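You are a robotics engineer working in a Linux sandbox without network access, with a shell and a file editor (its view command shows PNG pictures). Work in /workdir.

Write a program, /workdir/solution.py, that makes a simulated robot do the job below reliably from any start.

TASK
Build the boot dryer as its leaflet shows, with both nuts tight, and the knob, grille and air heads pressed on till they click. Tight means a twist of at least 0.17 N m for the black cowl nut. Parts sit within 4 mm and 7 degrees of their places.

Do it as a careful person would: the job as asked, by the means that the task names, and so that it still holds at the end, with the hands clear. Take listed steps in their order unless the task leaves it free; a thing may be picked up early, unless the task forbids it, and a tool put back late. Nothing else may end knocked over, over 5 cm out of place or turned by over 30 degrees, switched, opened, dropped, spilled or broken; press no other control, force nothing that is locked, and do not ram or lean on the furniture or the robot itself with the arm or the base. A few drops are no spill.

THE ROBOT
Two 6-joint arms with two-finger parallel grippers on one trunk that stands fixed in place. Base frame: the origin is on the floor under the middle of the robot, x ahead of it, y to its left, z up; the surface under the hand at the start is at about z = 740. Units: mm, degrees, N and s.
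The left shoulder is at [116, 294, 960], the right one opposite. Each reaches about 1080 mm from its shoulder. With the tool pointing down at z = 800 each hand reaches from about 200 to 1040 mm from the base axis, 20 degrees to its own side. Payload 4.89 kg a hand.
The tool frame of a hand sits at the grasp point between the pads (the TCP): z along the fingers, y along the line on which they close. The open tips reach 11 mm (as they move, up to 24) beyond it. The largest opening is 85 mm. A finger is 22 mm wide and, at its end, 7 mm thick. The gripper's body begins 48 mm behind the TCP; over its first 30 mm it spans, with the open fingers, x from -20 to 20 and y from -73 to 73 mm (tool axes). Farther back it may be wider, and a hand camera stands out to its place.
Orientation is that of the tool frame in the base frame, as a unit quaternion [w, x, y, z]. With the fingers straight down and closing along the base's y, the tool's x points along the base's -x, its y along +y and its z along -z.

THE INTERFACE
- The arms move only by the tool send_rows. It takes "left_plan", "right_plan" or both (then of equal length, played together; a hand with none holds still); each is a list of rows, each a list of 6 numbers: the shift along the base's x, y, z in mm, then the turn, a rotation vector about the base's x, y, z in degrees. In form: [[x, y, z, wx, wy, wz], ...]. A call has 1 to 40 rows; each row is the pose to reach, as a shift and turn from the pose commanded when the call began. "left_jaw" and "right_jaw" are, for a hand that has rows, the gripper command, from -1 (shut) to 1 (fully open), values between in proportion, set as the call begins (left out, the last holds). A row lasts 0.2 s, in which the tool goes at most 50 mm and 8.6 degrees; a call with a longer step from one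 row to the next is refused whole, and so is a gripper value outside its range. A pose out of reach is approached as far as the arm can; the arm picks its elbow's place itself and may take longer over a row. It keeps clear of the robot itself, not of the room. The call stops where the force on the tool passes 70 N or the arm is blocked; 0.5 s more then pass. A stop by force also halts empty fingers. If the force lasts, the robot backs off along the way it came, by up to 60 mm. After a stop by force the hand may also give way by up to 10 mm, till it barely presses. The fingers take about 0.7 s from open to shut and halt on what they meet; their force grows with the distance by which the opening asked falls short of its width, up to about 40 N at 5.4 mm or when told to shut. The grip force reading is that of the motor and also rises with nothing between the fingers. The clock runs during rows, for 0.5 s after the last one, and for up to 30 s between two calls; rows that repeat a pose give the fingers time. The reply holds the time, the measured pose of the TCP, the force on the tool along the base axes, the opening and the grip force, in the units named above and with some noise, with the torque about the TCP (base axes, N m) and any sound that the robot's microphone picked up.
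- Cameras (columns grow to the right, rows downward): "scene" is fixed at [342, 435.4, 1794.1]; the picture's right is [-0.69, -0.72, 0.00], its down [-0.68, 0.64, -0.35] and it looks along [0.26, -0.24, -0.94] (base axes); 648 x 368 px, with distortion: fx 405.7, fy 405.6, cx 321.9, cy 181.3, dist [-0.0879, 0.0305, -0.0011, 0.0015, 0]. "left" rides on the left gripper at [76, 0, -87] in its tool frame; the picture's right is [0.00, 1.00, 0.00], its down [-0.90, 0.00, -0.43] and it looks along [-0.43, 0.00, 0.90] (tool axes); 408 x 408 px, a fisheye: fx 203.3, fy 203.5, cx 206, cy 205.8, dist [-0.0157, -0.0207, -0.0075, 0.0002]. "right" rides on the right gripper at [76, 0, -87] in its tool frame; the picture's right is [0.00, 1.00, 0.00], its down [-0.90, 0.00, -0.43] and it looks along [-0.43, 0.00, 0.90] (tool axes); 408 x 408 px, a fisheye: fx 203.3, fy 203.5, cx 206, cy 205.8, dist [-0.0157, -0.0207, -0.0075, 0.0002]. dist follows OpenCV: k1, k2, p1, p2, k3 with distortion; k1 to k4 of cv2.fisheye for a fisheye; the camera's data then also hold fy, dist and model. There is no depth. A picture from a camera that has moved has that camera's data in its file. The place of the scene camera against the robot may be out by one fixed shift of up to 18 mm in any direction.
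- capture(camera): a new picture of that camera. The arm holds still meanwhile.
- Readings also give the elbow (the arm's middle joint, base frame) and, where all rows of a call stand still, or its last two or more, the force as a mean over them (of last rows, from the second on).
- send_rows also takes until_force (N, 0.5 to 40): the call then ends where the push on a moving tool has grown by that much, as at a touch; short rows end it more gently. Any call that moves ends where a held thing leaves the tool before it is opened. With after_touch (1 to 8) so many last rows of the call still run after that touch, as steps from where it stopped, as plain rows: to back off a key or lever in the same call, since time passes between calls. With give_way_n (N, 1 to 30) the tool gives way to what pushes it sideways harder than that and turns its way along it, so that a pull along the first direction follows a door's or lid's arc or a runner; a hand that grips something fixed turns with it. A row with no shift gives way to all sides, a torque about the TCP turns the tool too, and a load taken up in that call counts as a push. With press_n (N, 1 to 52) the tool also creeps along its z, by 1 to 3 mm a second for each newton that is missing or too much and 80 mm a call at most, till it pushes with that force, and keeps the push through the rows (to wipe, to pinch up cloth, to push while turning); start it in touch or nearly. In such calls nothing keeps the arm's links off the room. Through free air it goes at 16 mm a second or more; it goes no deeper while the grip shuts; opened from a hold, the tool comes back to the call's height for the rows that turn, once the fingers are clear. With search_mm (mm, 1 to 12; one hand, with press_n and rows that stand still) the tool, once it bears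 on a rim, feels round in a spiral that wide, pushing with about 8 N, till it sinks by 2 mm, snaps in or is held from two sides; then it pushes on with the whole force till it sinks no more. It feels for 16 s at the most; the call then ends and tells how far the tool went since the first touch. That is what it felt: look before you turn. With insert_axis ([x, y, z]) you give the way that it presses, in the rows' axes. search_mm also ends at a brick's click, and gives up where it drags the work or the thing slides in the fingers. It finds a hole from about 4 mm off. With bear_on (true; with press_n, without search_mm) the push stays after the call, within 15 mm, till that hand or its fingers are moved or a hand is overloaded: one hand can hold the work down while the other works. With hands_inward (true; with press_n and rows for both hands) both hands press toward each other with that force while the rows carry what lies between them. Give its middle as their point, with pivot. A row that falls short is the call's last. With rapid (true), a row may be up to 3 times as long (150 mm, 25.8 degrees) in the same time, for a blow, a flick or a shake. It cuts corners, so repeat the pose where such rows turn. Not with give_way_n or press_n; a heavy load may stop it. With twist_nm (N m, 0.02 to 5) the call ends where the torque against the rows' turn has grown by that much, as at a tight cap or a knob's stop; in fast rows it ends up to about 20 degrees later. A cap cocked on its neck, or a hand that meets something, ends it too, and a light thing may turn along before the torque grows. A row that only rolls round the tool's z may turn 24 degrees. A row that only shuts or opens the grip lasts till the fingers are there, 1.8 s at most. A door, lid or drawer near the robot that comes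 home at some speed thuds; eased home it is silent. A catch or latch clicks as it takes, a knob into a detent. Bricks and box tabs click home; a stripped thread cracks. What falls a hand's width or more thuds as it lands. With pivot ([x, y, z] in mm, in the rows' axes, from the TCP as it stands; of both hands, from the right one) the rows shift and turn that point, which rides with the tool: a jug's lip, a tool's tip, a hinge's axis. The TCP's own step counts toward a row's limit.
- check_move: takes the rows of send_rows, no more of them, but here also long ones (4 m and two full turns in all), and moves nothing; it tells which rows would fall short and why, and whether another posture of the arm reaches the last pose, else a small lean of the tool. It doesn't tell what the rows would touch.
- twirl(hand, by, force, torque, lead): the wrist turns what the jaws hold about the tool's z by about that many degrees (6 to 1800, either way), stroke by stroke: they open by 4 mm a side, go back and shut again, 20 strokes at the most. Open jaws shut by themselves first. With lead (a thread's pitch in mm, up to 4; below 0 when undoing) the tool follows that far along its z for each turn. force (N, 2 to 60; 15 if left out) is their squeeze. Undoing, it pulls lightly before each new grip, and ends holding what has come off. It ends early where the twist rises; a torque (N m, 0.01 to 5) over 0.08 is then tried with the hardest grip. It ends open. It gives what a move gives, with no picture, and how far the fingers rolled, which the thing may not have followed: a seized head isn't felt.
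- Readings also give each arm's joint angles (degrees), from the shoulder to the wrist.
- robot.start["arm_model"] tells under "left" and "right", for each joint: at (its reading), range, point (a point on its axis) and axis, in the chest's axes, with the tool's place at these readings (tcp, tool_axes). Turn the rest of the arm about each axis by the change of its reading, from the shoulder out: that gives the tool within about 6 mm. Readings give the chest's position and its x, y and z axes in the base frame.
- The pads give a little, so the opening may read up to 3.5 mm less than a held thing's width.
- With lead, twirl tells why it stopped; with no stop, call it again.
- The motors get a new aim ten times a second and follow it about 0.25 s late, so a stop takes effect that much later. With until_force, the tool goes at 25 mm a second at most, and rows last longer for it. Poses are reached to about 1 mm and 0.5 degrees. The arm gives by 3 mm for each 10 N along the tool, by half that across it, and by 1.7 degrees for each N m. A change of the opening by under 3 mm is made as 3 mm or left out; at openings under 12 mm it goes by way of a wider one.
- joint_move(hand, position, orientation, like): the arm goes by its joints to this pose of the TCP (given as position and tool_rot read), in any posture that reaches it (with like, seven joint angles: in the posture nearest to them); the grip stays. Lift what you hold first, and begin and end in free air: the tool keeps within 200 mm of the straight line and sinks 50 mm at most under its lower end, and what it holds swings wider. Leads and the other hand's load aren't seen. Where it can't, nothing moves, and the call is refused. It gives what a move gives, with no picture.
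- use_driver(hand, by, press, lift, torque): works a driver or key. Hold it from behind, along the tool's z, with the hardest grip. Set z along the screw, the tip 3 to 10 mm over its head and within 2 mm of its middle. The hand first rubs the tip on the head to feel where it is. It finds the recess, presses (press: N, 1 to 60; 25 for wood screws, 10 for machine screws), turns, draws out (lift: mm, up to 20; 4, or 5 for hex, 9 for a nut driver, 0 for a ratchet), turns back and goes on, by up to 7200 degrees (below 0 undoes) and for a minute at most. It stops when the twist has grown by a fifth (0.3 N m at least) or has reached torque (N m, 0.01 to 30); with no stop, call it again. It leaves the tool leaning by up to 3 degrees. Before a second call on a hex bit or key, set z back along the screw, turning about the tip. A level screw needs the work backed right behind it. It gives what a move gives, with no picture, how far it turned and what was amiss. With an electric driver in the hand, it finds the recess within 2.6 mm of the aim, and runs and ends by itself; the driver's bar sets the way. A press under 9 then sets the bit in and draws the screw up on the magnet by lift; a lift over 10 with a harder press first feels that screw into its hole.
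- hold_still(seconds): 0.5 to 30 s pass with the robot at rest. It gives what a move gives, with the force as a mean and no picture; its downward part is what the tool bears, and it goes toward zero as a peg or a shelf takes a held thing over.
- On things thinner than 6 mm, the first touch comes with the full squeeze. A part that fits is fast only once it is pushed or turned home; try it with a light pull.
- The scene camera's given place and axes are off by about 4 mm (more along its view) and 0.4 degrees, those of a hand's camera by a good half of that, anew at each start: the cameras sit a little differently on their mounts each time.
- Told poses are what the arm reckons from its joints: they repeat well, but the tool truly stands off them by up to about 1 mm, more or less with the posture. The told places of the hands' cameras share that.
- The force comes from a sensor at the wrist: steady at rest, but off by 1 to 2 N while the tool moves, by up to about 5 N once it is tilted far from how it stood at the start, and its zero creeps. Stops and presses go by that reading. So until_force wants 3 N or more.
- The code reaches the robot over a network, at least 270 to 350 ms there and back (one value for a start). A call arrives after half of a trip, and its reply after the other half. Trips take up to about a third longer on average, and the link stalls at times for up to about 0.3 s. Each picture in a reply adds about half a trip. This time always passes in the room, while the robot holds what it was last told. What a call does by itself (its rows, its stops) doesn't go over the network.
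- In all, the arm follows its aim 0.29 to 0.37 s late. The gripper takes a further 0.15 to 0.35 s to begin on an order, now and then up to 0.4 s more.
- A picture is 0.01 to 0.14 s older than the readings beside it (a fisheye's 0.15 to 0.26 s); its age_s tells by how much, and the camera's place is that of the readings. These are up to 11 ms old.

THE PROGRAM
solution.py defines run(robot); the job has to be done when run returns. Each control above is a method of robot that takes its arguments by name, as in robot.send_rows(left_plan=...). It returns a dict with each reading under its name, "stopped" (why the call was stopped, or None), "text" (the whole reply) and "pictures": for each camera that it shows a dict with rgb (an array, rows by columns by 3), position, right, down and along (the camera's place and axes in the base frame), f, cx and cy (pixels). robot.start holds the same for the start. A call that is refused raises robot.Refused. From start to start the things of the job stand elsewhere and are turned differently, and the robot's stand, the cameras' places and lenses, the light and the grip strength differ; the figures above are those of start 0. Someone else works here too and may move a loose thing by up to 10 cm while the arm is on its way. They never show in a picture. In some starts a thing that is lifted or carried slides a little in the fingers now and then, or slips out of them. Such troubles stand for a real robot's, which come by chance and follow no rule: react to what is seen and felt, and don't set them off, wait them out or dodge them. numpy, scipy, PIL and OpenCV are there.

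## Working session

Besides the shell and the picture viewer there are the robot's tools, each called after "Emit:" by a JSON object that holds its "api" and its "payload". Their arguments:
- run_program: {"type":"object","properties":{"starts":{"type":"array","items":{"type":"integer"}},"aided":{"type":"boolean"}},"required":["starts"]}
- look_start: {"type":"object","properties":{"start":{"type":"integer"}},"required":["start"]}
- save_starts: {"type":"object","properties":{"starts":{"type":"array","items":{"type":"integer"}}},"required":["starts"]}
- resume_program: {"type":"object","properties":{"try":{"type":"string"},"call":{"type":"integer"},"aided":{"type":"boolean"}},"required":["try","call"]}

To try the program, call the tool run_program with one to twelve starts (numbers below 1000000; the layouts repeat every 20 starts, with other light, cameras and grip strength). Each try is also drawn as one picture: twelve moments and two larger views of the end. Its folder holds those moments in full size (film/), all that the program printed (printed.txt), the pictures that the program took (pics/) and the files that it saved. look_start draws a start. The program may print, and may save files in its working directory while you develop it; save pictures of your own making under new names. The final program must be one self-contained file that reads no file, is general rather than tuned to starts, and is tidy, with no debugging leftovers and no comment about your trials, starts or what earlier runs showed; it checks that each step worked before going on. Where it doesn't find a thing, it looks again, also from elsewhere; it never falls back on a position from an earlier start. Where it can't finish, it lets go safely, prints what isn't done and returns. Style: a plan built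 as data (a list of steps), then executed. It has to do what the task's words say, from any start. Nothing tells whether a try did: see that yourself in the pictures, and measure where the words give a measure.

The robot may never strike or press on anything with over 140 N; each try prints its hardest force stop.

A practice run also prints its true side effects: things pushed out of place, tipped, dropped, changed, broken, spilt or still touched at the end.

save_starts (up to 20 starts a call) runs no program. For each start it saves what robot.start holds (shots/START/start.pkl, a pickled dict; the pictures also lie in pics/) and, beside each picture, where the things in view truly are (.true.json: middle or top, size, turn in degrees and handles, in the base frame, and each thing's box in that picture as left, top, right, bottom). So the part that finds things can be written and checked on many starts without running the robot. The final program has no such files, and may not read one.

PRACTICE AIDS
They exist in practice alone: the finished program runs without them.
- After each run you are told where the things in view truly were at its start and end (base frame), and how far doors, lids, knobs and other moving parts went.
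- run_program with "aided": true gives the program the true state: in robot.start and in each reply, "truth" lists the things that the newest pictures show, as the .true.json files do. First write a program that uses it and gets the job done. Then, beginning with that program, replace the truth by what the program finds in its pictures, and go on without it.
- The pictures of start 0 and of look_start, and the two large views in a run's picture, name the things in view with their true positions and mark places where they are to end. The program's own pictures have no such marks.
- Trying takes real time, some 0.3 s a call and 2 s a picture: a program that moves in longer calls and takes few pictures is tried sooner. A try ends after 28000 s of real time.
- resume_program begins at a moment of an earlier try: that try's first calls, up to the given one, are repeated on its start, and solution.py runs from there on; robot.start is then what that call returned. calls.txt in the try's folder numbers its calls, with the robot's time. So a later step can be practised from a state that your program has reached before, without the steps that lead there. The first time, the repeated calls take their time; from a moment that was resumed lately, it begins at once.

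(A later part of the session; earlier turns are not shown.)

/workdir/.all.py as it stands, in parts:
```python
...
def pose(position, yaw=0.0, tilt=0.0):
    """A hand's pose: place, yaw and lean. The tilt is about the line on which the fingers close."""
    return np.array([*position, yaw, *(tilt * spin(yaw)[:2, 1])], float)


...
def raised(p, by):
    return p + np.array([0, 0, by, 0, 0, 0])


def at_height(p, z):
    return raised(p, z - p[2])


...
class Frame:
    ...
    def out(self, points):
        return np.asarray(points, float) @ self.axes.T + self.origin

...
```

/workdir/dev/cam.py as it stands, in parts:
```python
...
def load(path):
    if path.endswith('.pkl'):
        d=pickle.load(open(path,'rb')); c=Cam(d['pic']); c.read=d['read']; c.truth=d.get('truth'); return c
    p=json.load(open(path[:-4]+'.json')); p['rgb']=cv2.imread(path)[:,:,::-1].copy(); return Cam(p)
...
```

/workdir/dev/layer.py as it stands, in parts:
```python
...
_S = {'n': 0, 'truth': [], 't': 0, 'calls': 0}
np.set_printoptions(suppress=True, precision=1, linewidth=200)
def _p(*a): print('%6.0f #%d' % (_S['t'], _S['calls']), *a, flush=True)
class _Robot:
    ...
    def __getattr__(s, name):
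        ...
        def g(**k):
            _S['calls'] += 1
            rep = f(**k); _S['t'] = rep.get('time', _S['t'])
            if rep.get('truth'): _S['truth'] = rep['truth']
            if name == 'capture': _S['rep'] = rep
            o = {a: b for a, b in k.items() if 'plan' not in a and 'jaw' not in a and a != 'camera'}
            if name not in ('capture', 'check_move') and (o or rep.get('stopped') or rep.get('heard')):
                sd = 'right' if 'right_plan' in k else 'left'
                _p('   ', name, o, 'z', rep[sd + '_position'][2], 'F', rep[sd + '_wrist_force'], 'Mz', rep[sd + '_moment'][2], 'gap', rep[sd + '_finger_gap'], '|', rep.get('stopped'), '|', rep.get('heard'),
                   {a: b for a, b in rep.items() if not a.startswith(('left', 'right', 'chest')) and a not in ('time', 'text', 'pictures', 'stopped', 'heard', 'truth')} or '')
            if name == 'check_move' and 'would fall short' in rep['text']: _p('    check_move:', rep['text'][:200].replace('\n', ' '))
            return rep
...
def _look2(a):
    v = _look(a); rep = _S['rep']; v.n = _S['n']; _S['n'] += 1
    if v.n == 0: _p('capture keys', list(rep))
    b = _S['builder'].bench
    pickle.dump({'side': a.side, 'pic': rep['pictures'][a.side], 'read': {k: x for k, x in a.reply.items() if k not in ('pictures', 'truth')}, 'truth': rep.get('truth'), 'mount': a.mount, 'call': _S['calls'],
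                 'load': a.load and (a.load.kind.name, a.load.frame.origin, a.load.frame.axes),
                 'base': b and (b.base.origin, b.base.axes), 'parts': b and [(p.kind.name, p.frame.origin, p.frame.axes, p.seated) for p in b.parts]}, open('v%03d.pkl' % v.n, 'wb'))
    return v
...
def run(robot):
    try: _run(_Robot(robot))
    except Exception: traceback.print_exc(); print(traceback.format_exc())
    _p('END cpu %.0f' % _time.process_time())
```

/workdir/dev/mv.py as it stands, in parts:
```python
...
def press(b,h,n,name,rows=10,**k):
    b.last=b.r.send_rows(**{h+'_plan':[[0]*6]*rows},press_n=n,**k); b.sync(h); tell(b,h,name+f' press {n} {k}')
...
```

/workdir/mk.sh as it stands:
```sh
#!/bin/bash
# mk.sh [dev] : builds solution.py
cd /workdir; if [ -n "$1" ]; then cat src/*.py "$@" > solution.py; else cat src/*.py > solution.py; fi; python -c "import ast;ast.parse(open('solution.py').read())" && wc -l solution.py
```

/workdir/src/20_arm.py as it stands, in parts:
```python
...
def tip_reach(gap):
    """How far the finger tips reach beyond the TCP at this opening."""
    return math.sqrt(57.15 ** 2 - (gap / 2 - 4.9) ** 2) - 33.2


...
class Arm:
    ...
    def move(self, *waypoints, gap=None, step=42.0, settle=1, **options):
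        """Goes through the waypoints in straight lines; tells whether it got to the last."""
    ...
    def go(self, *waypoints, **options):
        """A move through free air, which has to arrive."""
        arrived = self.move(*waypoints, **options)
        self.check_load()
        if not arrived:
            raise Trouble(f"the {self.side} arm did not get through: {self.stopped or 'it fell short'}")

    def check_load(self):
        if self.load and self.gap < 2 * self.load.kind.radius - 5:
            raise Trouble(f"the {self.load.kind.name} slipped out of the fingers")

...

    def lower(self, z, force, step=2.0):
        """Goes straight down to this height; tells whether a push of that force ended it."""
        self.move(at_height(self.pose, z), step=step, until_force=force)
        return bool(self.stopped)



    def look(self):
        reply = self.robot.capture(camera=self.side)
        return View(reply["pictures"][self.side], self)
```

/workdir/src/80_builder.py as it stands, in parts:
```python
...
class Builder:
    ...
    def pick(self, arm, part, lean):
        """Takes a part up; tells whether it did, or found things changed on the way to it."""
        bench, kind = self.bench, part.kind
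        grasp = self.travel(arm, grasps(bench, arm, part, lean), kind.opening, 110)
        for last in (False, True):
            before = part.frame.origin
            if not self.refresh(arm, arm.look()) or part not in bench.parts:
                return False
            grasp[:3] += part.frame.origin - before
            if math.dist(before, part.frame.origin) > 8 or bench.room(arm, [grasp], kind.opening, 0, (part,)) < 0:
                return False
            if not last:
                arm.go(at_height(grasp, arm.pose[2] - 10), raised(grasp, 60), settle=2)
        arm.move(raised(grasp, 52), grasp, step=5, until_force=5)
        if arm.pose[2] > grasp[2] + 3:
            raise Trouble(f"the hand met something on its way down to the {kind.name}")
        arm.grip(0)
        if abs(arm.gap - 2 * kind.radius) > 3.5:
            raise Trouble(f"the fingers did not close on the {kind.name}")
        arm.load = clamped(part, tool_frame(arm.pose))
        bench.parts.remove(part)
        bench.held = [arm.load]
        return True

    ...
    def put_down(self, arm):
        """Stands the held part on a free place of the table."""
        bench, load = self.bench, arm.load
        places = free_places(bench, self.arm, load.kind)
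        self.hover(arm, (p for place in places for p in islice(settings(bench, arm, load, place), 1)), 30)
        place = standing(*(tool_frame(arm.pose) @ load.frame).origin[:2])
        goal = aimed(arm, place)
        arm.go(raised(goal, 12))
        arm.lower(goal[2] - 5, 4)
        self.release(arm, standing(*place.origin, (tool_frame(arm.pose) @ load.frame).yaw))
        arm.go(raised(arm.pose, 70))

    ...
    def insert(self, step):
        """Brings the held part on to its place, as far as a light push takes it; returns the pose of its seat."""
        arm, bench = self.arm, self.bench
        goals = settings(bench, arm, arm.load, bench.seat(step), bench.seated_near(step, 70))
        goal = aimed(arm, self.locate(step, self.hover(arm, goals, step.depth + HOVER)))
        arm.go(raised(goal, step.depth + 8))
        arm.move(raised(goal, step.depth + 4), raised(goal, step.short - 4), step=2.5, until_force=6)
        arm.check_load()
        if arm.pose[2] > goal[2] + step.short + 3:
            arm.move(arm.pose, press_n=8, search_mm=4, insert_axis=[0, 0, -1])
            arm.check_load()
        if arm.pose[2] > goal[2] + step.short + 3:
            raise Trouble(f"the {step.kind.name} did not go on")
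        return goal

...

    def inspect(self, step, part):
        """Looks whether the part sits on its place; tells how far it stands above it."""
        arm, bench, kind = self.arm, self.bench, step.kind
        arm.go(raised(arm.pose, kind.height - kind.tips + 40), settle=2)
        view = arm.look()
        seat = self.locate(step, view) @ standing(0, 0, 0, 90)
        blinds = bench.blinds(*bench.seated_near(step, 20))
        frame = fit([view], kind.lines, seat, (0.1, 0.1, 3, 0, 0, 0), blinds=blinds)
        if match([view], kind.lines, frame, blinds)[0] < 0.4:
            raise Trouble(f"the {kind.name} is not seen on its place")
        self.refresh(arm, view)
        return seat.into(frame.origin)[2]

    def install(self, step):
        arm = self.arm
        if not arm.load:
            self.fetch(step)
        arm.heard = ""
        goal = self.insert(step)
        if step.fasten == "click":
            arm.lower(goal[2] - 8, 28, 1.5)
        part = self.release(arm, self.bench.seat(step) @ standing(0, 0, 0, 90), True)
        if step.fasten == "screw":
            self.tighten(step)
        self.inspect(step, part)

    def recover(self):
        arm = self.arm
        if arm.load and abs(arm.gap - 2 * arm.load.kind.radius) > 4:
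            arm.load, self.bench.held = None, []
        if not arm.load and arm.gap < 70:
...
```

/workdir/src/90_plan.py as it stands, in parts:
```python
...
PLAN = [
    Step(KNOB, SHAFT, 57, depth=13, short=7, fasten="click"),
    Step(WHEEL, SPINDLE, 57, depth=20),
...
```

Emit:
{"api": "run_program", "payload": {"starts": [0,1,2,3], "aided": true}}

```text
start 0: the program ran to its end; ended at 100 s after 63 calls; force stops 0; side effects: none; picture: runs/012_start0/film.png
truly, at the start (base frame, mm): fan wheel middle [469.0, 29.0, 747.0], turned -73.0 degrees; fan cowl middle [539.0, 391.0, 757.0], turned 4.0 degrees; dust filter middle [817.0, 467.0, 748.0], turned 79.0 degrees; cedar cartridge middle [499.0, 510.0, 761.0], turned 33.0 degrees; long air tube middle [746.0, 476.0, 810.0], turned -175.0 degrees; cedar cartridge middle [851.0, -211.0, 761.0], turned -33.0 degrees; long air tube middle [506.0, -123.0, 810.0], turned -129.0 degrees; cedar cartridge middle [912.0, 379.0, 761.0], turned 115.0 degrees; short air tube middle [769.0, 351.0, 785.0], turned 112.0 degrees; cedar cartridge middle [730.0, -111.0, 761.0], turned -101.0 degrees; short air tube middle [654.0, -64.0, 785.0], turned 167.0 degrees; fan grille middle [430.0, -93.0, 749.0], turned -112.0 degrees; heat knob middle [504.0, 249.0, 749.0], turned 53.0 degrees; black cowl nut middle [486.0, 117.0, 747.0], turned 89.0 degrees; black cowl nut middle [734.0, -46.0, 747.0], turned 54.0 degrees; air head middle [515.0, 182.0, 762.0], turned -162.0 degrees
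truly, at the end (base frame, mm): fan wheel middle [469.0, 29.0, 747.0], turned -73.0 degrees; fan cowl middle [539.0, 391.0, 757.0], turned 4.0 degrees; dust filter middle [817.0, 467.0, 748.0], turned 79.0 degrees; cedar cartridge middle [499.0, 510.0, 761.0], turned 33.0 degrees; long air tube middle [746.0, 476.0, 810.0], turned -175.0 degrees; cedar cartridge middle [851.0, -211.0, 761.0], turned -33.0 degrees; long air tube middle [506.0, -123.0, 810.0], turned -129.0 degrees; cedar cartridge middle [912.0, 379.0, 761.0], turned 115.0 degrees; short air tube middle [769.0, 351.0, 785.0], turned 112.0 degrees; cedar cartridge middle [730.0, -111.0, 761.0], turned -101.0 degrees; short air tube middle [654.0, -64.0, 785.0], turned 167.0 degrees; fan grille middle [430.0, -93.0, 749.0], turned -112.0 degrees; heat knob middle [634.0, 38.0, 807.0], turned 52.0 degrees; black cowl nut middle [486.0, 117.0, 747.0], turned 89.0 degrees; black cowl nut middle [734.0, -46.0, 747.0], turned 54.0 degrees; air head middle [515.0, 182.0, 762.0], turned -162.0 degrees
     7 #4 capture keys ['stopped', 'text', 'taken', 'truth', 'pictures']
    37 #28 survey [673.9 149.2 739.4] -0.1 mount [-1.2  0.9 -3.5  0.   0.2  0. ] missing []
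    37 #28 STEP 0 heat knob
    55 #34     send_rows {'until_force': 5} z 768.4 F [0.2, -0.3, 0.4] Mz 0.01 gap 40.3 | None | None 
    56 #35   pick True heat knob [503.7 248.7 740. ] tilt 0 hand [503.7 248.3 768.5  89.8   0.    0.2] gap 27.7 true-est [0.3 0.3 0. ] tilt 0
    60 #38   load v11 pinch [-0.3  0.   0.1] turn [ 0.  -0.3  0. ] m 0.95/0.58 true-est [0.6 0.6 0.7] tilt 0
    60 #38   locate v11 [-0.1 -0.4  0. ] tilt 0.0 m 0.88/0.37
    65 #40     send_rows {'until_force': 6} z 833.7 F [-0.1, 0.2, 1.2] Mz 0.0 gap 27.7 | stopped in row 10 (left hand): the force on the tool changed by as much as was asked; the commanded pose now lies on the row's line, as far along as the tool got | None {'stopped in row 10 (left hand)': "the force on the tool changed by as much as was asked; the commanded pose now lies on the row's line, as far along as the tool got"}
    65 #40   inserted [0.1 0.1 8.6 0.2 0.3 0.2] yaw 90
    69 #41     send_rows {'until_force': 28} z 823.1 F [-3.9, 2.7, 14.4] Mz 0.01 gap 27.7 | None | None 
trouble: the left arm did not get through: it fell short
    76 #45   search []
    84 #49   searched []
    84 #49 STEP 0 heat knob
    84 #49   search []
    87 #52   searched []
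trouble: no heat knob is in sight
    90 #53   search []
    92 #56   searched []
    92 #56 STEP 0 heat knob
    92 #56   search []
    95 #59   searched []
trouble: no heat knob is in sight
    97 #60   search []
   100 #63   searched []
   100 #63 END cpu 7

start 1: the program ran to its end; ended at 114 s after 72 calls; force stops 0; side effects: none; picture: runs/012_start1/film.png
truly, at the start (base frame, mm): fan wheel middle [455.0, 28.0, 747.0], turned -11.0 degrees; fan cowl middle [524.0, 84.0, 757.0], turned -91.0 degrees; dust filter middle [539.0, 295.0, 748.0], turned -68.0 degrees; cedar cartridge middle [880.0, 426.0, 761.0], turned -121.0 degrees; long air tube middle [722.0, 467.0, 810.0], turned 29.0 degrees; cedar cartridge middle [776.0, -119.0, 761.0], turned 78.0 degrees; long air tube middle [686.0, -81.0, 810.0], turned -170.0 degrees; cedar cartridge middle [566.0, 410.0, 761.0], turned 50.0 degrees; short air tube middle [723.0, 354.0, 785.0], turned -18.0 degrees; cedar cartridge middle [835.0, -90.0, 761.0], turned -147.0 degrees; short air tube middle [640.0, -154.0, 785.0], turned 55.0 degrees; fan grille middle [544.0, -91.0, 749.0], turned -149.0 degrees; heat knob middle [457.0, 107.0, 749.0], turned -170.0 degrees; black cowl nut middle [470.0, 475.0, 747.0], turned 140.0 degrees; black cowl nut middle [579.0, -195.0, 747.0], turned 128.0 degrees; air head middle [507.0, 413.0, 762.0], turned -55.0 degrees
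truly, at the end (base frame, mm): fan wheel middle [455.0, 28.0, 747.0], turned -11.0 degrees; fan cowl middle [500.0, 144.0, 757.0], turned -95.0 degrees; dust filter middle [539.0, 295.0, 748.0], turned -68.0 degrees; cedar cartridge middle [880.0, 426.0, 761.0], turned -121.0 degrees; long air tube middle [722.0, 467.0, 810.0], turned 29.0 degrees; cedar cartridge middle [776.0, -119.0, 761.0], turned 78.0 degrees; long air tube middle [686.0, -81.0, 810.0], turned -170.0 degrees; cedar cartridge middle [566.0, 410.0, 761.0], turned 50.0 degrees; short air tube middle [723.0, 354.0, 785.0], turned -18.0 degrees; cedar cartridge middle [835.0, -90.0, 761.0], turned -147.0 degrees; short air tube middle [640.0, -154.0, 785.0], turned 55.0 degrees; fan grille middle [544.0, -91.0, 749.0], turned -149.0 degrees; heat knob middle [634.0, 38.0, 806.0], turned -171.0 degrees; black cowl nut middle [470.0, 475.0, 747.0], turned 140.0 degrees; black cowl nut middle [579.0, -195.0, 747.0], turned 128.0 degrees; air head middle [507.0, 413.0, 762.0], turned -55.0 degrees
     7 #4 capture keys ['stopped', 'text', 'taken', 'truth', 'pictures']
    38 #28 survey [673.6 149.5 739.6] -0.0 mount [ 0.1  0.5  2.   0.1 -0.  -0.1] missing []
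    38 #28 STEP 0 heat knob
    51 #33   GONE v10 fan cowl [524.5  84.2 740. ] true-est [-24.5  59.8   0. ] tilt 0
    51 #33   search ['fan cowl']
    59 #37   FOUND v11 fan cowl [499.  143.8 740. ] tilt 0 true-est [1.  0.2 0. ] tilt 0
    59 #37   searched []
    59 #37   pick False heat knob [456.8 106.5 740. ] tilt 0 hand [ 604.   148.7 1009.6   -0.2    0.3    0.3] gap 85.2 true-est [0.2 0.5 0. ] tilt 0
    71 #43     send_rows {'until_force': 5} z 767.9 F [-0.1, 0.3, 0.5] Mz 0.03 gap 39.6 | None | None 
    73 #44   pick True heat knob [457.2 106.6 740. ] tilt 0 hand [457.5 107.2 768.   14.9   0.1   0.2] gap 27.6 true-est [-0.2  0.4  0. ] tilt 0
    76 #47   load v14 pinch [0.2 0.1 0.2] turn [-0.  -0.2  0. ] m 0.95/0.56 true-est [0.5 0.4 0. ] tilt 0
    76 #47   locate v14 [-0.3  0.2  0. ] tilt 0.0 m 0.96/0.54
    82 #49     send_rows {'until_force': 6} z 827.8 F [0.0, -0.1, 0.2] Mz 0.01 gap 27.6 | None | None 
    82 #49   inserted [ 0.1  0.2  3.   0.1 -0.2  0.2] yaw 15
    84 #50     send_rows {'until_force': 28} z 825.2 F [-2.3, 0.8, 17.1] Mz 0.04 gap 27.6 | None | snap 
trouble: the left arm did not get through: it fell short
    92 #54   search []
    98 #58   searched []
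    98 #58 STEP 0 heat knob
    98 #58   search []
   100 #61   searched []
trouble: no heat knob is in sight
   103 #62   search []
   105 #65   searched []
   105 #65 STEP 0 heat knob
   105 #65   search []
   108 #68   searched []
trouble: no heat knob is in sight
   110 #69   search []
   113 #72   searched []
   113 #72 END cpu 8

start 2: the program ran to its end; ended at 94 s after 63 calls; force stops 0; side effects: none; picture: runs/012_start2/film.png
truly, at the start (base frame, mm): fan wheel middle [718.0, -208.0, 747.0], turned -62.0 degrees; fan cowl middle [442.0, 149.0, 757.0], turned -91.0 degrees; dust filter middle [369.0, 207.0, 748.0], turned -25.0 degrees; cedar cartridge middle [768.0, 387.0, 761.0], turned -134.0 degrees; long air tube middle [476.0, 520.0, 810.0], turned 124.0 degrees; cedar cartridge middle [634.0, -68.0, 761.0], turned -166.0 degrees; long air tube middle [712.0, -132.0, 810.0], turned 169.0 degrees; cedar cartridge middle [344.0, 300.0, 761.0], turned -171.0 degrees; short air tube middle [605.0, 355.0, 785.0], turned -63.0 degrees; cedar cartridge middle [524.0, -52.0, 761.0], turned 144.0 degrees; short air tube middle [597.0, -122.0, 785.0], turned -106.0 degrees; fan grille middle [400.0, -164.0, 749.0], turned 54.0 degrees; heat knob middle [664.0, 352.0, 749.0], turned 77.0 degrees; black cowl nut middle [430.0, 305.0, 747.0], turned 147.0 degrees; black cowl nut middle [342.0, -14.0, 747.0], turned 138.0 degrees; air head middle [344.0, 487.0, 762.0], turned 67.0 degrees
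truly, at the end (base frame, mm): fan wheel middle [718.0, -208.0, 747.0], turned -62.0 degrees; fan cowl middle [442.0, 149.0, 757.0], turned -91.0 degrees; dust filter middle [369.0, 207.0, 748.0], turned -25.0 degrees; cedar cartridge middle [768.0, 387.0, 761.0], turned -134.0 degrees; long air tube middle [476.0, 520.0, 810.0], turned 124.0 degrees; cedar cartridge middle [634.0, -68.0, 761.0], turned -166.0 degrees; long air tube middle [712.0, -132.0, 810.0], turned 169.0 degrees; cedar cartridge middle [344.0, 300.0, 761.0], turned -171.0 degrees; short air tube middle [605.0, 355.0, 785.0], turned -63.0 degrees; cedar cartridge middle [524.0, -52.0, 761.0], turned 144.0 degrees; short air tube middle [597.0, -122.0, 785.0], turned -106.0 degrees; fan grille middle [400.0, -164.0, 749.0], turned 54.0 degrees; heat knob middle [534.0, 38.0, 806.0], turned 77.0 degrees; black cowl nut middle [430.0, 305.0, 747.0], turned 147.0 degrees; black cowl nut middle [342.0, -14.0, 747.0], turned 138.0 degrees; air head middle [344.0, 487.0, 762.0], turned 67.0 degrees
     6 #4 capture keys ['stopped', 'text', 'taken', 'truth', 'pictures']
    35 #28 survey [574.4 149.8 740. ] -0.1 mount [ 1.1 -0.6 -0.7 -0.3 -0.  -0. ] missing []
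    35 #28 STEP 0 heat knob
    52 #34     send_rows {'until_force': 5} z 768.6 F [0.1, 0.0, 0.4] Mz -0.01 gap 40.0 | None | None 
    54 #35   pick True heat knob [664.9 352.5 740. ] tilt 0 hand [665.1 352.5 768.8  30.    0.1  -0.1] gap 27.7 true-est [-0.9 -0.5  0. ] tilt 0
    58 #38   load v11 pinch [-0.2  0.1 -0.8] turn [-0.  -0.1  0. ] m 0.95/0.58 true-est [-0.7 -0.1 -0.1] tilt 0
    58 #38   locate v11 [-0.1  0.2  0. ] tilt 0.0 m 0.95/0.47
    63 #40     send_rows {'until_force': 6} z 828.0 F [-0.1, -0.5, 0.0] Mz 0.0 gap 27.7 | None | None 
    63 #40   inserted [ 0.3  0.7  3.  -0.   0.1  0.1] yaw 30
    66 #41     send_rows {'until_force': 28} z 825.4 F [-4.9, 3.4, 21.7] Mz 0.0 gap 27.7 | None | snap 
trouble: the left arm did not get through: it fell short
    72 #45   search []
    79 #49   searched []
    79 #49 STEP 0 heat knob
    79 #49   search []
    82 #52   searched []
trouble: no heat knob is in sight
    84 #53   search []
    86 #56   searched []
    86 #56 STEP 0 heat knob
    86 #56   search []
    89 #59   searched []
trouble: no heat knob is in sight
    91 #60   search []
    94 #63   searched []
    94 #63 END cpu 7

start 3: the program ran to its end; ended at 100 s after 63 calls; force stops 0; side effects: none; picture: runs/012_start3/film.png
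truly, at the start (base frame, mm): fan wheel middle [322.0, 313.0, 747.0], turned 33.0 degrees; fan cowl middle [247.0, 514.0, 757.0], turned -91.0 degrees; dust filter middle [297.0, 647.0, 748.0], turned 31.0 degrees; cedar cartridge middle [322.0, 476.0, 761.0], turned -54.0 degrees; long air tube middle [593.0, 324.0, 810.0], turned 105.0 degrees; cedar cartridge middle [296.0, 42.0, 761.0], turned -21.0 degrees; long air tube middle [355.0, 73.0, 810.0], turned 13.0 degrees; cedar cartridge middle [595.0, 625.0, 761.0], turned 146.0 degrees; short air tube middle [618.0, 671.0, 785.0], turned 88.0 degrees; cedar cartridge middle [487.0, -14.0, 761.0], turned -8.0 degrees; short air tube middle [670.0, 64.0, 785.0], turned 89.0 degrees; fan grille middle [456.0, 53.0, 749.0], turned -96.0 degrees; heat knob middle [394.0, 578.0, 749.0], turned -124.0 degrees; black cowl nut middle [310.0, 381.0, 747.0], turned -50.0 degrees; black cowl nut middle [374.0, -57.0, 747.0], turned -36.0 degrees; air head middle [490.0, 624.0, 762.0], turned 56.0 degrees
truly, at the end (base frame, mm): fan wheel middle [322.0, 313.0, 747.0], turned 33.0 degrees; fan cowl middle [247.0, 514.0, 757.0], turned -91.0 degrees; dust filter middle [297.0, 647.0, 748.0], turned 31.0 degrees; cedar cartridge middle [322.0, 476.0, 761.0], turned -54.0 degrees; long air tube middle [593.0, 324.0, 810.0], turned 105.0 degrees; cedar cartridge middle [296.0, 42.0, 761.0], turned -21.0 degrees; long air tube middle [355.0, 73.0, 810.0], turned 13.0 degrees; cedar cartridge middle [595.0, 625.0, 761.0], turned 146.0 degrees; cedar cartridge middle [487.0, -14.0, 761.0], turned -8.0 degrees; short air tube middle [670.0, 64.0, 785.0], turned 89.0 degrees; fan grille middle [456.0, 53.0, 749.0], turned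 -96.0 degrees; heat knob middle [434.0, 188.0, 806.0], turned -122.0 degrees; black cowl nut middle [310.0, 381.0, 747.0], turned -50.0 degrees; black cowl nut middle [374.0, -57.0, 747.0], turned -36.0 degrees; air head middle [490.0, 624.0, 762.0], turned 56.0 degrees; air head middle [547.0, 14.0, 762.0], turned -17.0 degrees
     7 #4 capture keys ['stopped', 'text', 'taken', 'truth', 'pictures']
    38 #28 survey [474.3 300.2 739.4] -0.0 mount [ 1.7 -0.4  0.9  0.   0.1 -0. ] missing []
    38 #28 STEP 0 heat knob
    54 #34     send_rows {'until_force': 5} z 768.2 F [0.0, -0.4, -0.2] Mz 0.01 gap 40.0 | None | None 
    56 #35   pick True heat knob [393.3 578.4 740. ] tilt 0 hand [394.1 578.8 768.2 104.8   0.1  -0.1] gap 27.5 true-est [ 0.7 -0.4  0. ] tilt 0
    60 #38   load v11 pinch [-0.2  0.1 -0.1] turn [-0. -0. -0.] m 0.93/0.57 true-est [ 0.6 -0.4 -0.4] tilt 0
    60 #38   locate v11 [-0.3 -0.1  0. ] tilt 0.0 m 0.92/0.51
    65 #40     send_rows {'until_force': 6} z 833.2 F [0.2, -0.7, 0.0] Mz 0.02 gap 27.5 | stopped in row 9 (left hand): the force on the tool changed by as much as was asked; the commanded pose now lies on the row's line, as far along as the tool got | None {'stopped in row 9 (left hand)': "the force on the tool changed by as much as was asked; the commanded pose now lies on the row's line, as far along as the tool got"}
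    65 #40   inserted [ 0.2 -0.1  8.7  0.  -0.2  0.3] yaw 105
    68 #41     send_rows {'until_force': 28} z 824.2 F [-8.9, 2.6, 21.6] Mz -0.04 gap 27.5 | None | snap 
trouble: the left arm did not get through: it fell short
    76 #45   search []
    85 #49   searched []
    85 #49 STEP 0 heat knob
    85 #49   search []
    88 #52   searched []
trouble: no heat knob is in sight
    90 #53   search []
    92 #56   searched []
    92 #56 STEP 0 heat knob
    92 #56   search []
    95 #59   searched []
trouble: no heat knob is in sight
    97 #60   search []
   100 #63   searched []
   100 #63 END cpu 6
```

```bash
cd /workdir && python - <<'EOF'
p='src/20_arm.py'; s=open(p).read()
a=s.index("    def lower("); b=s.index("    def look(")
s=s[:a]+'''    def lower(self, *waypoints, force, step):
        """Goes down till a push of that force ends it, and eases off what push is left."""
        self.move(*waypoints, step=step, until_force=force)
        strain = self.pose[2] - waypoints[-1][2]
        if strain > 1 and not self.stopped:
            self.move(raised(self.pose, strain))
        self.check_load()

'''+s[b:]
s=s.replace('''        arrived = self.move(*waypoints, **options)
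''','''        arrived = self.move(*waypoints, **options)
        if not arrived and not self.stopped and math.dist(self.pose, waypoints[-1]) < 15:
            arrived = self.move(waypoints[-1], **options)
''')
open(p,'w').write(s)
p='src/80_builder.py'; s=open(p).read()
s=s.replace("arm.move(raised(grasp, 52), grasp, step=5, until_force=5)","arm.lower(raised(grasp, 52), grasp, force=5, step=5)")
s=s.replace("arm.lower(goal[2] - 5, 4)","arm.lower(raised(goal, -5), force=4, step=2)")
s=s.replace("""        arm.move(raised(goal, step.depth + 4), raised(goal, step.short - 4), step=2.5, until_force=6)
        arm.check_load()
""","""        arm.lower(raised(goal, step.depth + 4), raised(goal, step.short - 4), force=6, step=2.5)
""")
s=s.replace("arm.lower(goal[2] - 8, 28, 1.5)","arm.lower(raised(goal, -8), force=28, step=1.5)")
s=s.replace("""        self.inspect(step, part)

""","""        self.inspect(step, part)
        if step.fasten == "click" and "snap" not in arm.heard:
            self.press(part)
            self.inspect(step, part)

""")
s=s.replace('''    def inspect(self''','''    def press(self, part):
        """Presses on the top of a part with the shut fingers."""
        arm = self.arm
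        top = pose(part.frame.out([0, 0, part.kind.height + tip_reach(0)]), arm.pose[3])
        arm.go(raised(top, 16), gap=0)
        arm.lower(raised(top, 12), raised(top, -14), force=36, step=1.5)
        arm.go(raised(top, 10))

    def inspect(self''')
s=s.replace("arm.go(raised(arm.pose, kind.height - kind.tips + 40), settle=2)","arm.go(at_height(arm.pose, part.frame.origin[2] + kind.height + 65), gap=kind.opening, settle=2)")
open(p,'w').write(s)
p='src/90_plan.py'; s=open(p).read()
s=s.replace("depth=13, short=7","depth=13, short=8")
open(p,'w').write(s)
p='dev/layer.py'; s=open(p).read()
s=s.replace("def _p(*a): print('%6.0f #%d' % (_S['t'], _S['calls']), *a, flush=True)","""_print = print
def _p(*a):
    with open('log.txt', 'a') as f: _print('%6.0f #%d' % (_S['t'], _S['calls']), *a, file=f)
def print(*a): _p('PRINT', *a); _print('%.0f' % _S['t'], *a)""")
s=s.replace("'|', rep.get('stopped'), '|'","'|', str(rep.get('stopped'))[:90].split(';')[0].replace('the force on the tool changed by as much as was asked','touch'), '|'")
s=s.replace("not a.startswith(('left', 'right', 'chest'))","not a.startswith(('left', 'right', 'chest', 'stopped'))")
s=s.replace("    if v.n == 0: _p('capture keys', list(rep))\n","")
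s=s.replace("except Exception: traceback.print_exc(); print(traceback.format_exc())","except Exception: print(traceback.format_exc())")
open(p,'w').write(s)
EOF
./mk.sh dev/layer.py; cd dev; python - <<'EOF'
import pickle,cv2,numpy as np
ims=[]
for f in ('012_start0/v010','012_start1/v013','012_start0/v012'):
    d=pickle.load(open(f'/workdir/runs/{f}.pkl','rb')); ims.append(cv2.resize(d['pic']['rgb'][100:300,100:300,::-1],None,fx=2.5,fy=2.5,interpolation=cv2.INTER_CUBIC))
cv2.imwrite('/workdir/pics/m.png',np.hstack(ims))
EOF
ls /workdir/pics | head -80 | tr '\n' ' '
```

```text
1428 solution.py
a.png held.png m.png m0.png m13.png m4.png m6.png m7.png over.png pre.png 
```

View /workdir/pics/m.png

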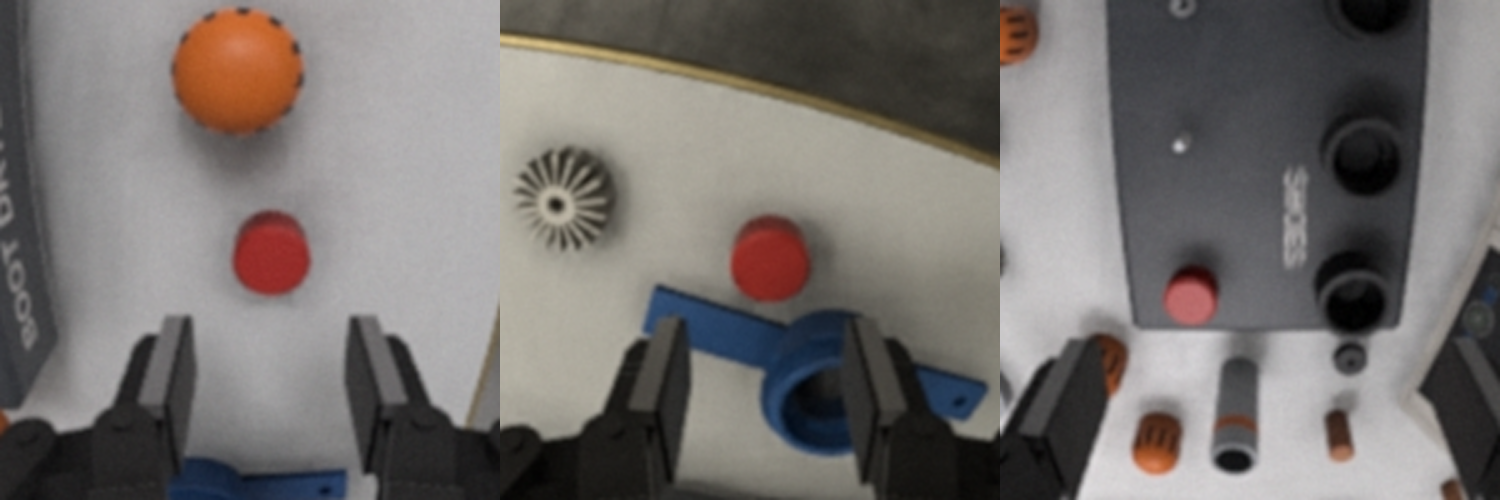

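Emit:
{"api": "run_program", "payload": {"starts": [0,1,2,3], "aided": true}}

```text
start 0: the program ran to its end; ended at 148 s after 88 calls; force stops 0; side effects: none; picture: runs/013_start0/film.png
truly, at the start (base frame, mm): fan wheel middle [469.0, 29.0, 747.0], turned -73.0 degrees; fan cowl middle [539.0, 391.0, 757.0], turned 4.0 degrees; dust filter middle [817.0, 467.0, 748.0], turned 79.0 degrees; cedar cartridge middle [499.0, 510.0, 761.0], turned 33.0 degrees; long air tube middle [746.0, 476.0, 810.0], turned -175.0 degrees; cedar cartridge middle [851.0, -211.0, 761.0], turned -33.0 degrees; long air tube middle [506.0, -123.0, 810.0], turned -129.0 degrees; cedar cartridge middle [912.0, 379.0, 761.0], turned 115.0 degrees; short air tube middle [769.0, 351.0, 785.0], turned 112.0 degrees; cedar cartridge middle [730.0, -111.0, 761.0], turned -101.0 degrees; short air tube middle [654.0, -64.0, 785.0], turned 167.0 degrees; fan grille middle [430.0, -93.0, 749.0], turned -112.0 degrees; heat knob middle [504.0, 249.0, 749.0], turned 53.0 degrees; black cowl nut middle [486.0, 117.0, 747.0], turned 89.0 degrees; black cowl nut middle [734.0, -46.0, 747.0], turned 54.0 degrees; air head middle [515.0, 182.0, 762.0], turned -162.0 degrees
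truly, at the end (base frame, mm): fan wheel middle [634.0, 185.0, 804.0], turned -73.0 degrees; fan cowl middle [539.0, 391.0, 757.0], turned 4.0 degrees; dust filter middle [817.0, 467.0, 748.0], turned 79.0 degrees; cedar cartridge middle [499.0, 510.0, 761.0], turned 33.0 degrees; long air tube middle [746.0, 476.0, 810.0], turned -175.0 degrees; cedar cartridge middle [851.0, -211.0, 761.0], turned -33.0 degrees; long air tube middle [506.0, -123.0, 810.0], turned -129.0 degrees; cedar cartridge middle [912.0, 379.0, 761.0], turned 115.0 degrees; short air tube middle [769.0, 351.0, 785.0], turned 112.0 degrees; cedar cartridge middle [730.0, -111.0, 761.0], turned -101.0 degrees; short air tube middle [654.0, -64.0, 785.0], turned 167.0 degrees; fan grille middle [430.0, -93.0, 749.0], turned -112.0 degrees; heat knob middle [634.0, 38.0, 806.0], turned 54.0 degrees; black cowl nut middle [486.0, 117.0, 747.0], turned 89.0 degrees; black cowl nut middle [734.0, -46.0, 747.0], turned 54.0 degrees; air head middle [515.0, 182.0, 762.0], turned -162.0 degrees
122 trouble: the fan wheel is not seen on its place
135 trouble: no fan wheel is in sight
142 trouble: no fan wheel is in sight

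start 1: the program ran to its end; ended at 125 s after 79 calls; force stops 0; side effects: none; picture: runs/013_start1/film.png
truly, at the start (base frame, mm): fan wheel middle [455.0, 28.0, 747.0], turned -11.0 degrees; fan cowl middle [524.0, 84.0, 757.0], turned -91.0 degrees; dust filter middle [539.0, 295.0, 748.0], turned -68.0 degrees; cedar cartridge middle [880.0, 426.0, 761.0], turned -121.0 degrees; long air tube middle [722.0, 467.0, 810.0], turned 29.0 degrees; cedar cartridge middle [776.0, -119.0, 761.0], turned 78.0 degrees; long air tube middle [686.0, -81.0, 810.0], turned -170.0 degrees; cedar cartridge middle [566.0, 410.0, 761.0], turned 50.0 degrees; short air tube middle [723.0, 354.0, 785.0], turned -18.0 degrees; cedar cartridge middle [835.0, -90.0, 761.0], turned -147.0 degrees; short air tube middle [640.0, -154.0, 785.0], turned 55.0 degrees; fan grille middle [544.0, -91.0, 749.0], turned -149.0 degrees; heat knob middle [457.0, 107.0, 749.0], turned -170.0 degrees; black cowl nut middle [470.0, 475.0, 747.0], turned 140.0 degrees; black cowl nut middle [579.0, -195.0, 747.0], turned 128.0 degrees; air head middle [507.0, 413.0, 762.0], turned -55.0 degrees
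truly, at the end (base frame, mm): fan wheel middle [634.0, 185.0, 804.0], turned -2.0 degrees; fan cowl middle [524.0, 84.0, 757.0], turned -91.0 degrees; dust filter middle [539.0, 295.0, 748.0], turned -68.0 degrees; long air tube middle [722.0, 467.0, 810.0], turned 29.0 degrees; cedar cartridge middle [776.0, -119.0, 761.0], turned 78.0 degrees; long air tube middle [686.0, -81.0, 810.0], turned -170.0 degrees; cedar cartridge middle [566.0, 410.0, 761.0], turned 50.0 degrees; short air tube middle [723.0, 354.0, 785.0], turned -18.0 degrees; cedar cartridge middle [835.0, -90.0, 761.0], turned -147.0 degrees; short air tube middle [640.0, -154.0, 785.0], turned 55.0 degrees; fan grille middle [544.0, -91.0, 749.0], turned -149.0 degrees; heat knob middle [634.0, 38.0, 806.0], turned -179.0 degrees; black cowl nut middle [470.0, 475.0, 747.0], turned 140.0 degrees; black cowl nut middle [579.0, -195.0, 747.0], turned 128.0 degrees; air head middle [507.0, 413.0, 762.0], turned -55.0 degrees; air head middle [486.0, -189.0, 762.0], turned -120.0 degrees
93 trouble: the fan wheel is not seen in the hand
109 trouble: the fan wheel is not seen on its place
120 trouble: no fan wheel is in sight

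start 2: the program ran to its end; ended at 977 s after 363 calls; force stops 0; side effects: none; picture: runs/013_start2/film.png
truly, at the start (base frame, mm): fan wheel middle [718.0, -208.0, 747.0], turned -62.0 degrees; fan cowl middle [442.0, 149.0, 757.0], turned -91.0 degrees; dust filter middle [369.0, 207.0, 748.0], turned -25.0 degrees; cedar cartridge middle [768.0, 387.0, 761.0], turned -134.0 degrees; long air tube middle [476.0, 520.0, 810.0], turned 124.0 degrees; cedar cartridge middle [634.0, -68.0, 761.0], turned -166.0 degrees; long air tube middle [712.0, -132.0, 810.0], turned 169.0 degrees; cedar cartridge middle [344.0, 300.0, 761.0], turned -171.0 degrees; short air tube middle [605.0, 355.0, 785.0], turned -63.0 degrees; cedar cartridge middle [524.0, -52.0, 761.0], turned 144.0 degrees; short air tube middle [597.0, -122.0, 785.0], turned -106.0 degrees; fan grille middle [400.0, -164.0, 749.0], turned 54.0 degrees; heat knob middle [664.0, 352.0, 749.0], turned 77.0 degrees; black cowl nut middle [430.0, 305.0, 747.0], turned 147.0 degrees; black cowl nut middle [342.0, -14.0, 747.0], turned 138.0 degrees; air head middle [344.0, 487.0, 762.0], turned 67.0 degrees
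truly, at the end (base frame, mm): fan cowl middle [533.0, 186.0, 812.0], turned -90.0 degrees; dust filter middle [532.0, 186.0, 826.0], turned -26.0 degrees; long air tube middle [617.0, 262.0, 871.0], turned 124.0 degrees; long air tube middle [617.0, 188.0, 871.0], turned 169.0 degrees; short air tube middle [618.0, 40.0, 846.0], turned -63.0 degrees; short air tube middle [618.0, 114.0, 846.0], turned -106.0 degrees; fan grille middle [533.0, 186.0, 830.0], turned 57.0 degrees; heat knob middle [533.0, 38.0, 806.0], turned 76.0 degrees; black cowl nut middle [533.0, 119.0, 808.0], turned 119.0 degrees; black cowl nut middle [532.0, 251.0, 808.0], turned 62.0 degrees; air head middle [618.0, 40.0, 899.0], turned 68.0 degrees; air head middle [617.0, 188.0, 949.0], turned -28.0 degrees; air head middle [618.0, 114.0, 899.0], turned -134.0 degrees; air head middle [617.0, 262.0, 949.0], turned 174.0 degrees; brass thumb nut middle [369.0, -434.0, 747.0], turned 90.0 degrees; heel riser middle [451.0, -434.0, 746.0], turned -90.0 degrees

start 3: the program ran to its end; ended at 129 s after 82 calls; force stops 0; side effects: none; picture: runs/013_start3/film.png
truly, at the start (base frame, mm): fan wheel middle [322.0, 313.0, 747.0], turned 33.0 degrees; fan cowl middle [247.0, 514.0, 757.0], turned -91.0 degrees; dust filter middle [297.0, 647.0, 748.0], turned 31.0 degrees; cedar cartridge middle [322.0, 476.0, 761.0], turned -54.0 degrees; long air tube middle [593.0, 324.0, 810.0], turned 105.0 degrees; cedar cartridge middle [296.0, 42.0, 761.0], turned -21.0 degrees; long air tube middle [355.0, 73.0, 810.0], turned 13.0 degrees; cedar cartridge middle [595.0, 625.0, 761.0], turned 146.0 degrees; short air tube middle [618.0, 671.0, 785.0], turned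 88.0 degrees; cedar cartridge middle [487.0, -14.0, 761.0], turned -8.0 degrees; short air tube middle [670.0, 64.0, 785.0], turned 89.0 degrees; fan grille middle [456.0, 53.0, 749.0], turned -96.0 degrees; heat knob middle [394.0, 578.0, 749.0], turned -124.0 degrees; black cowl nut middle [310.0, 381.0, 747.0], turned -50.0 degrees; black cowl nut middle [374.0, -57.0, 747.0], turned -36.0 degrees; air head middle [490.0, 624.0, 762.0], turned 56.0 degrees
truly, at the end (base frame, mm): fan wheel middle [434.0, 335.0, 804.0], turned 33.0 degrees; fan cowl middle [247.0, 514.0, 757.0], turned -91.0 degrees; dust filter middle [297.0, 647.0, 748.0], turned 31.0 degrees; cedar cartridge middle [322.0, 476.0, 761.0], turned -54.0 degrees; long air tube middle [593.0, 324.0, 810.0], turned 105.0 degrees; cedar cartridge middle [296.0, 42.0, 761.0], turned -21.0 degrees; long air tube middle [355.0, 73.0, 810.0], turned 13.0 degrees; cedar cartridge middle [595.0, 625.0, 761.0], turned 146.0 degrees; short air tube middle [618.0, 671.0, 785.0], turned 88.0 degrees; cedar cartridge middle [487.0, -14.0, 761.0], turned -8.0 degrees; short air tube middle [670.0, 64.0, 785.0], turned 89.0 degrees; fan grille middle [456.0, 53.0, 749.0], turned -96.0 degrees; heat knob middle [434.0, 188.0, 806.0], turned -122.0 degrees; black cowl nut middle [310.0, 381.0, 747.0], turned -50.0 degrees; black cowl nut middle [374.0, -57.0, 747.0], turned -36.0 degrees; air head middle [490.0, 624.0, 762.0], turned 56.0 degrees
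103 trouble: the fan wheel is not seen on its place
116 trouble: no fan wheel is in sight
124 trouble: no fan wheel is in sight
```

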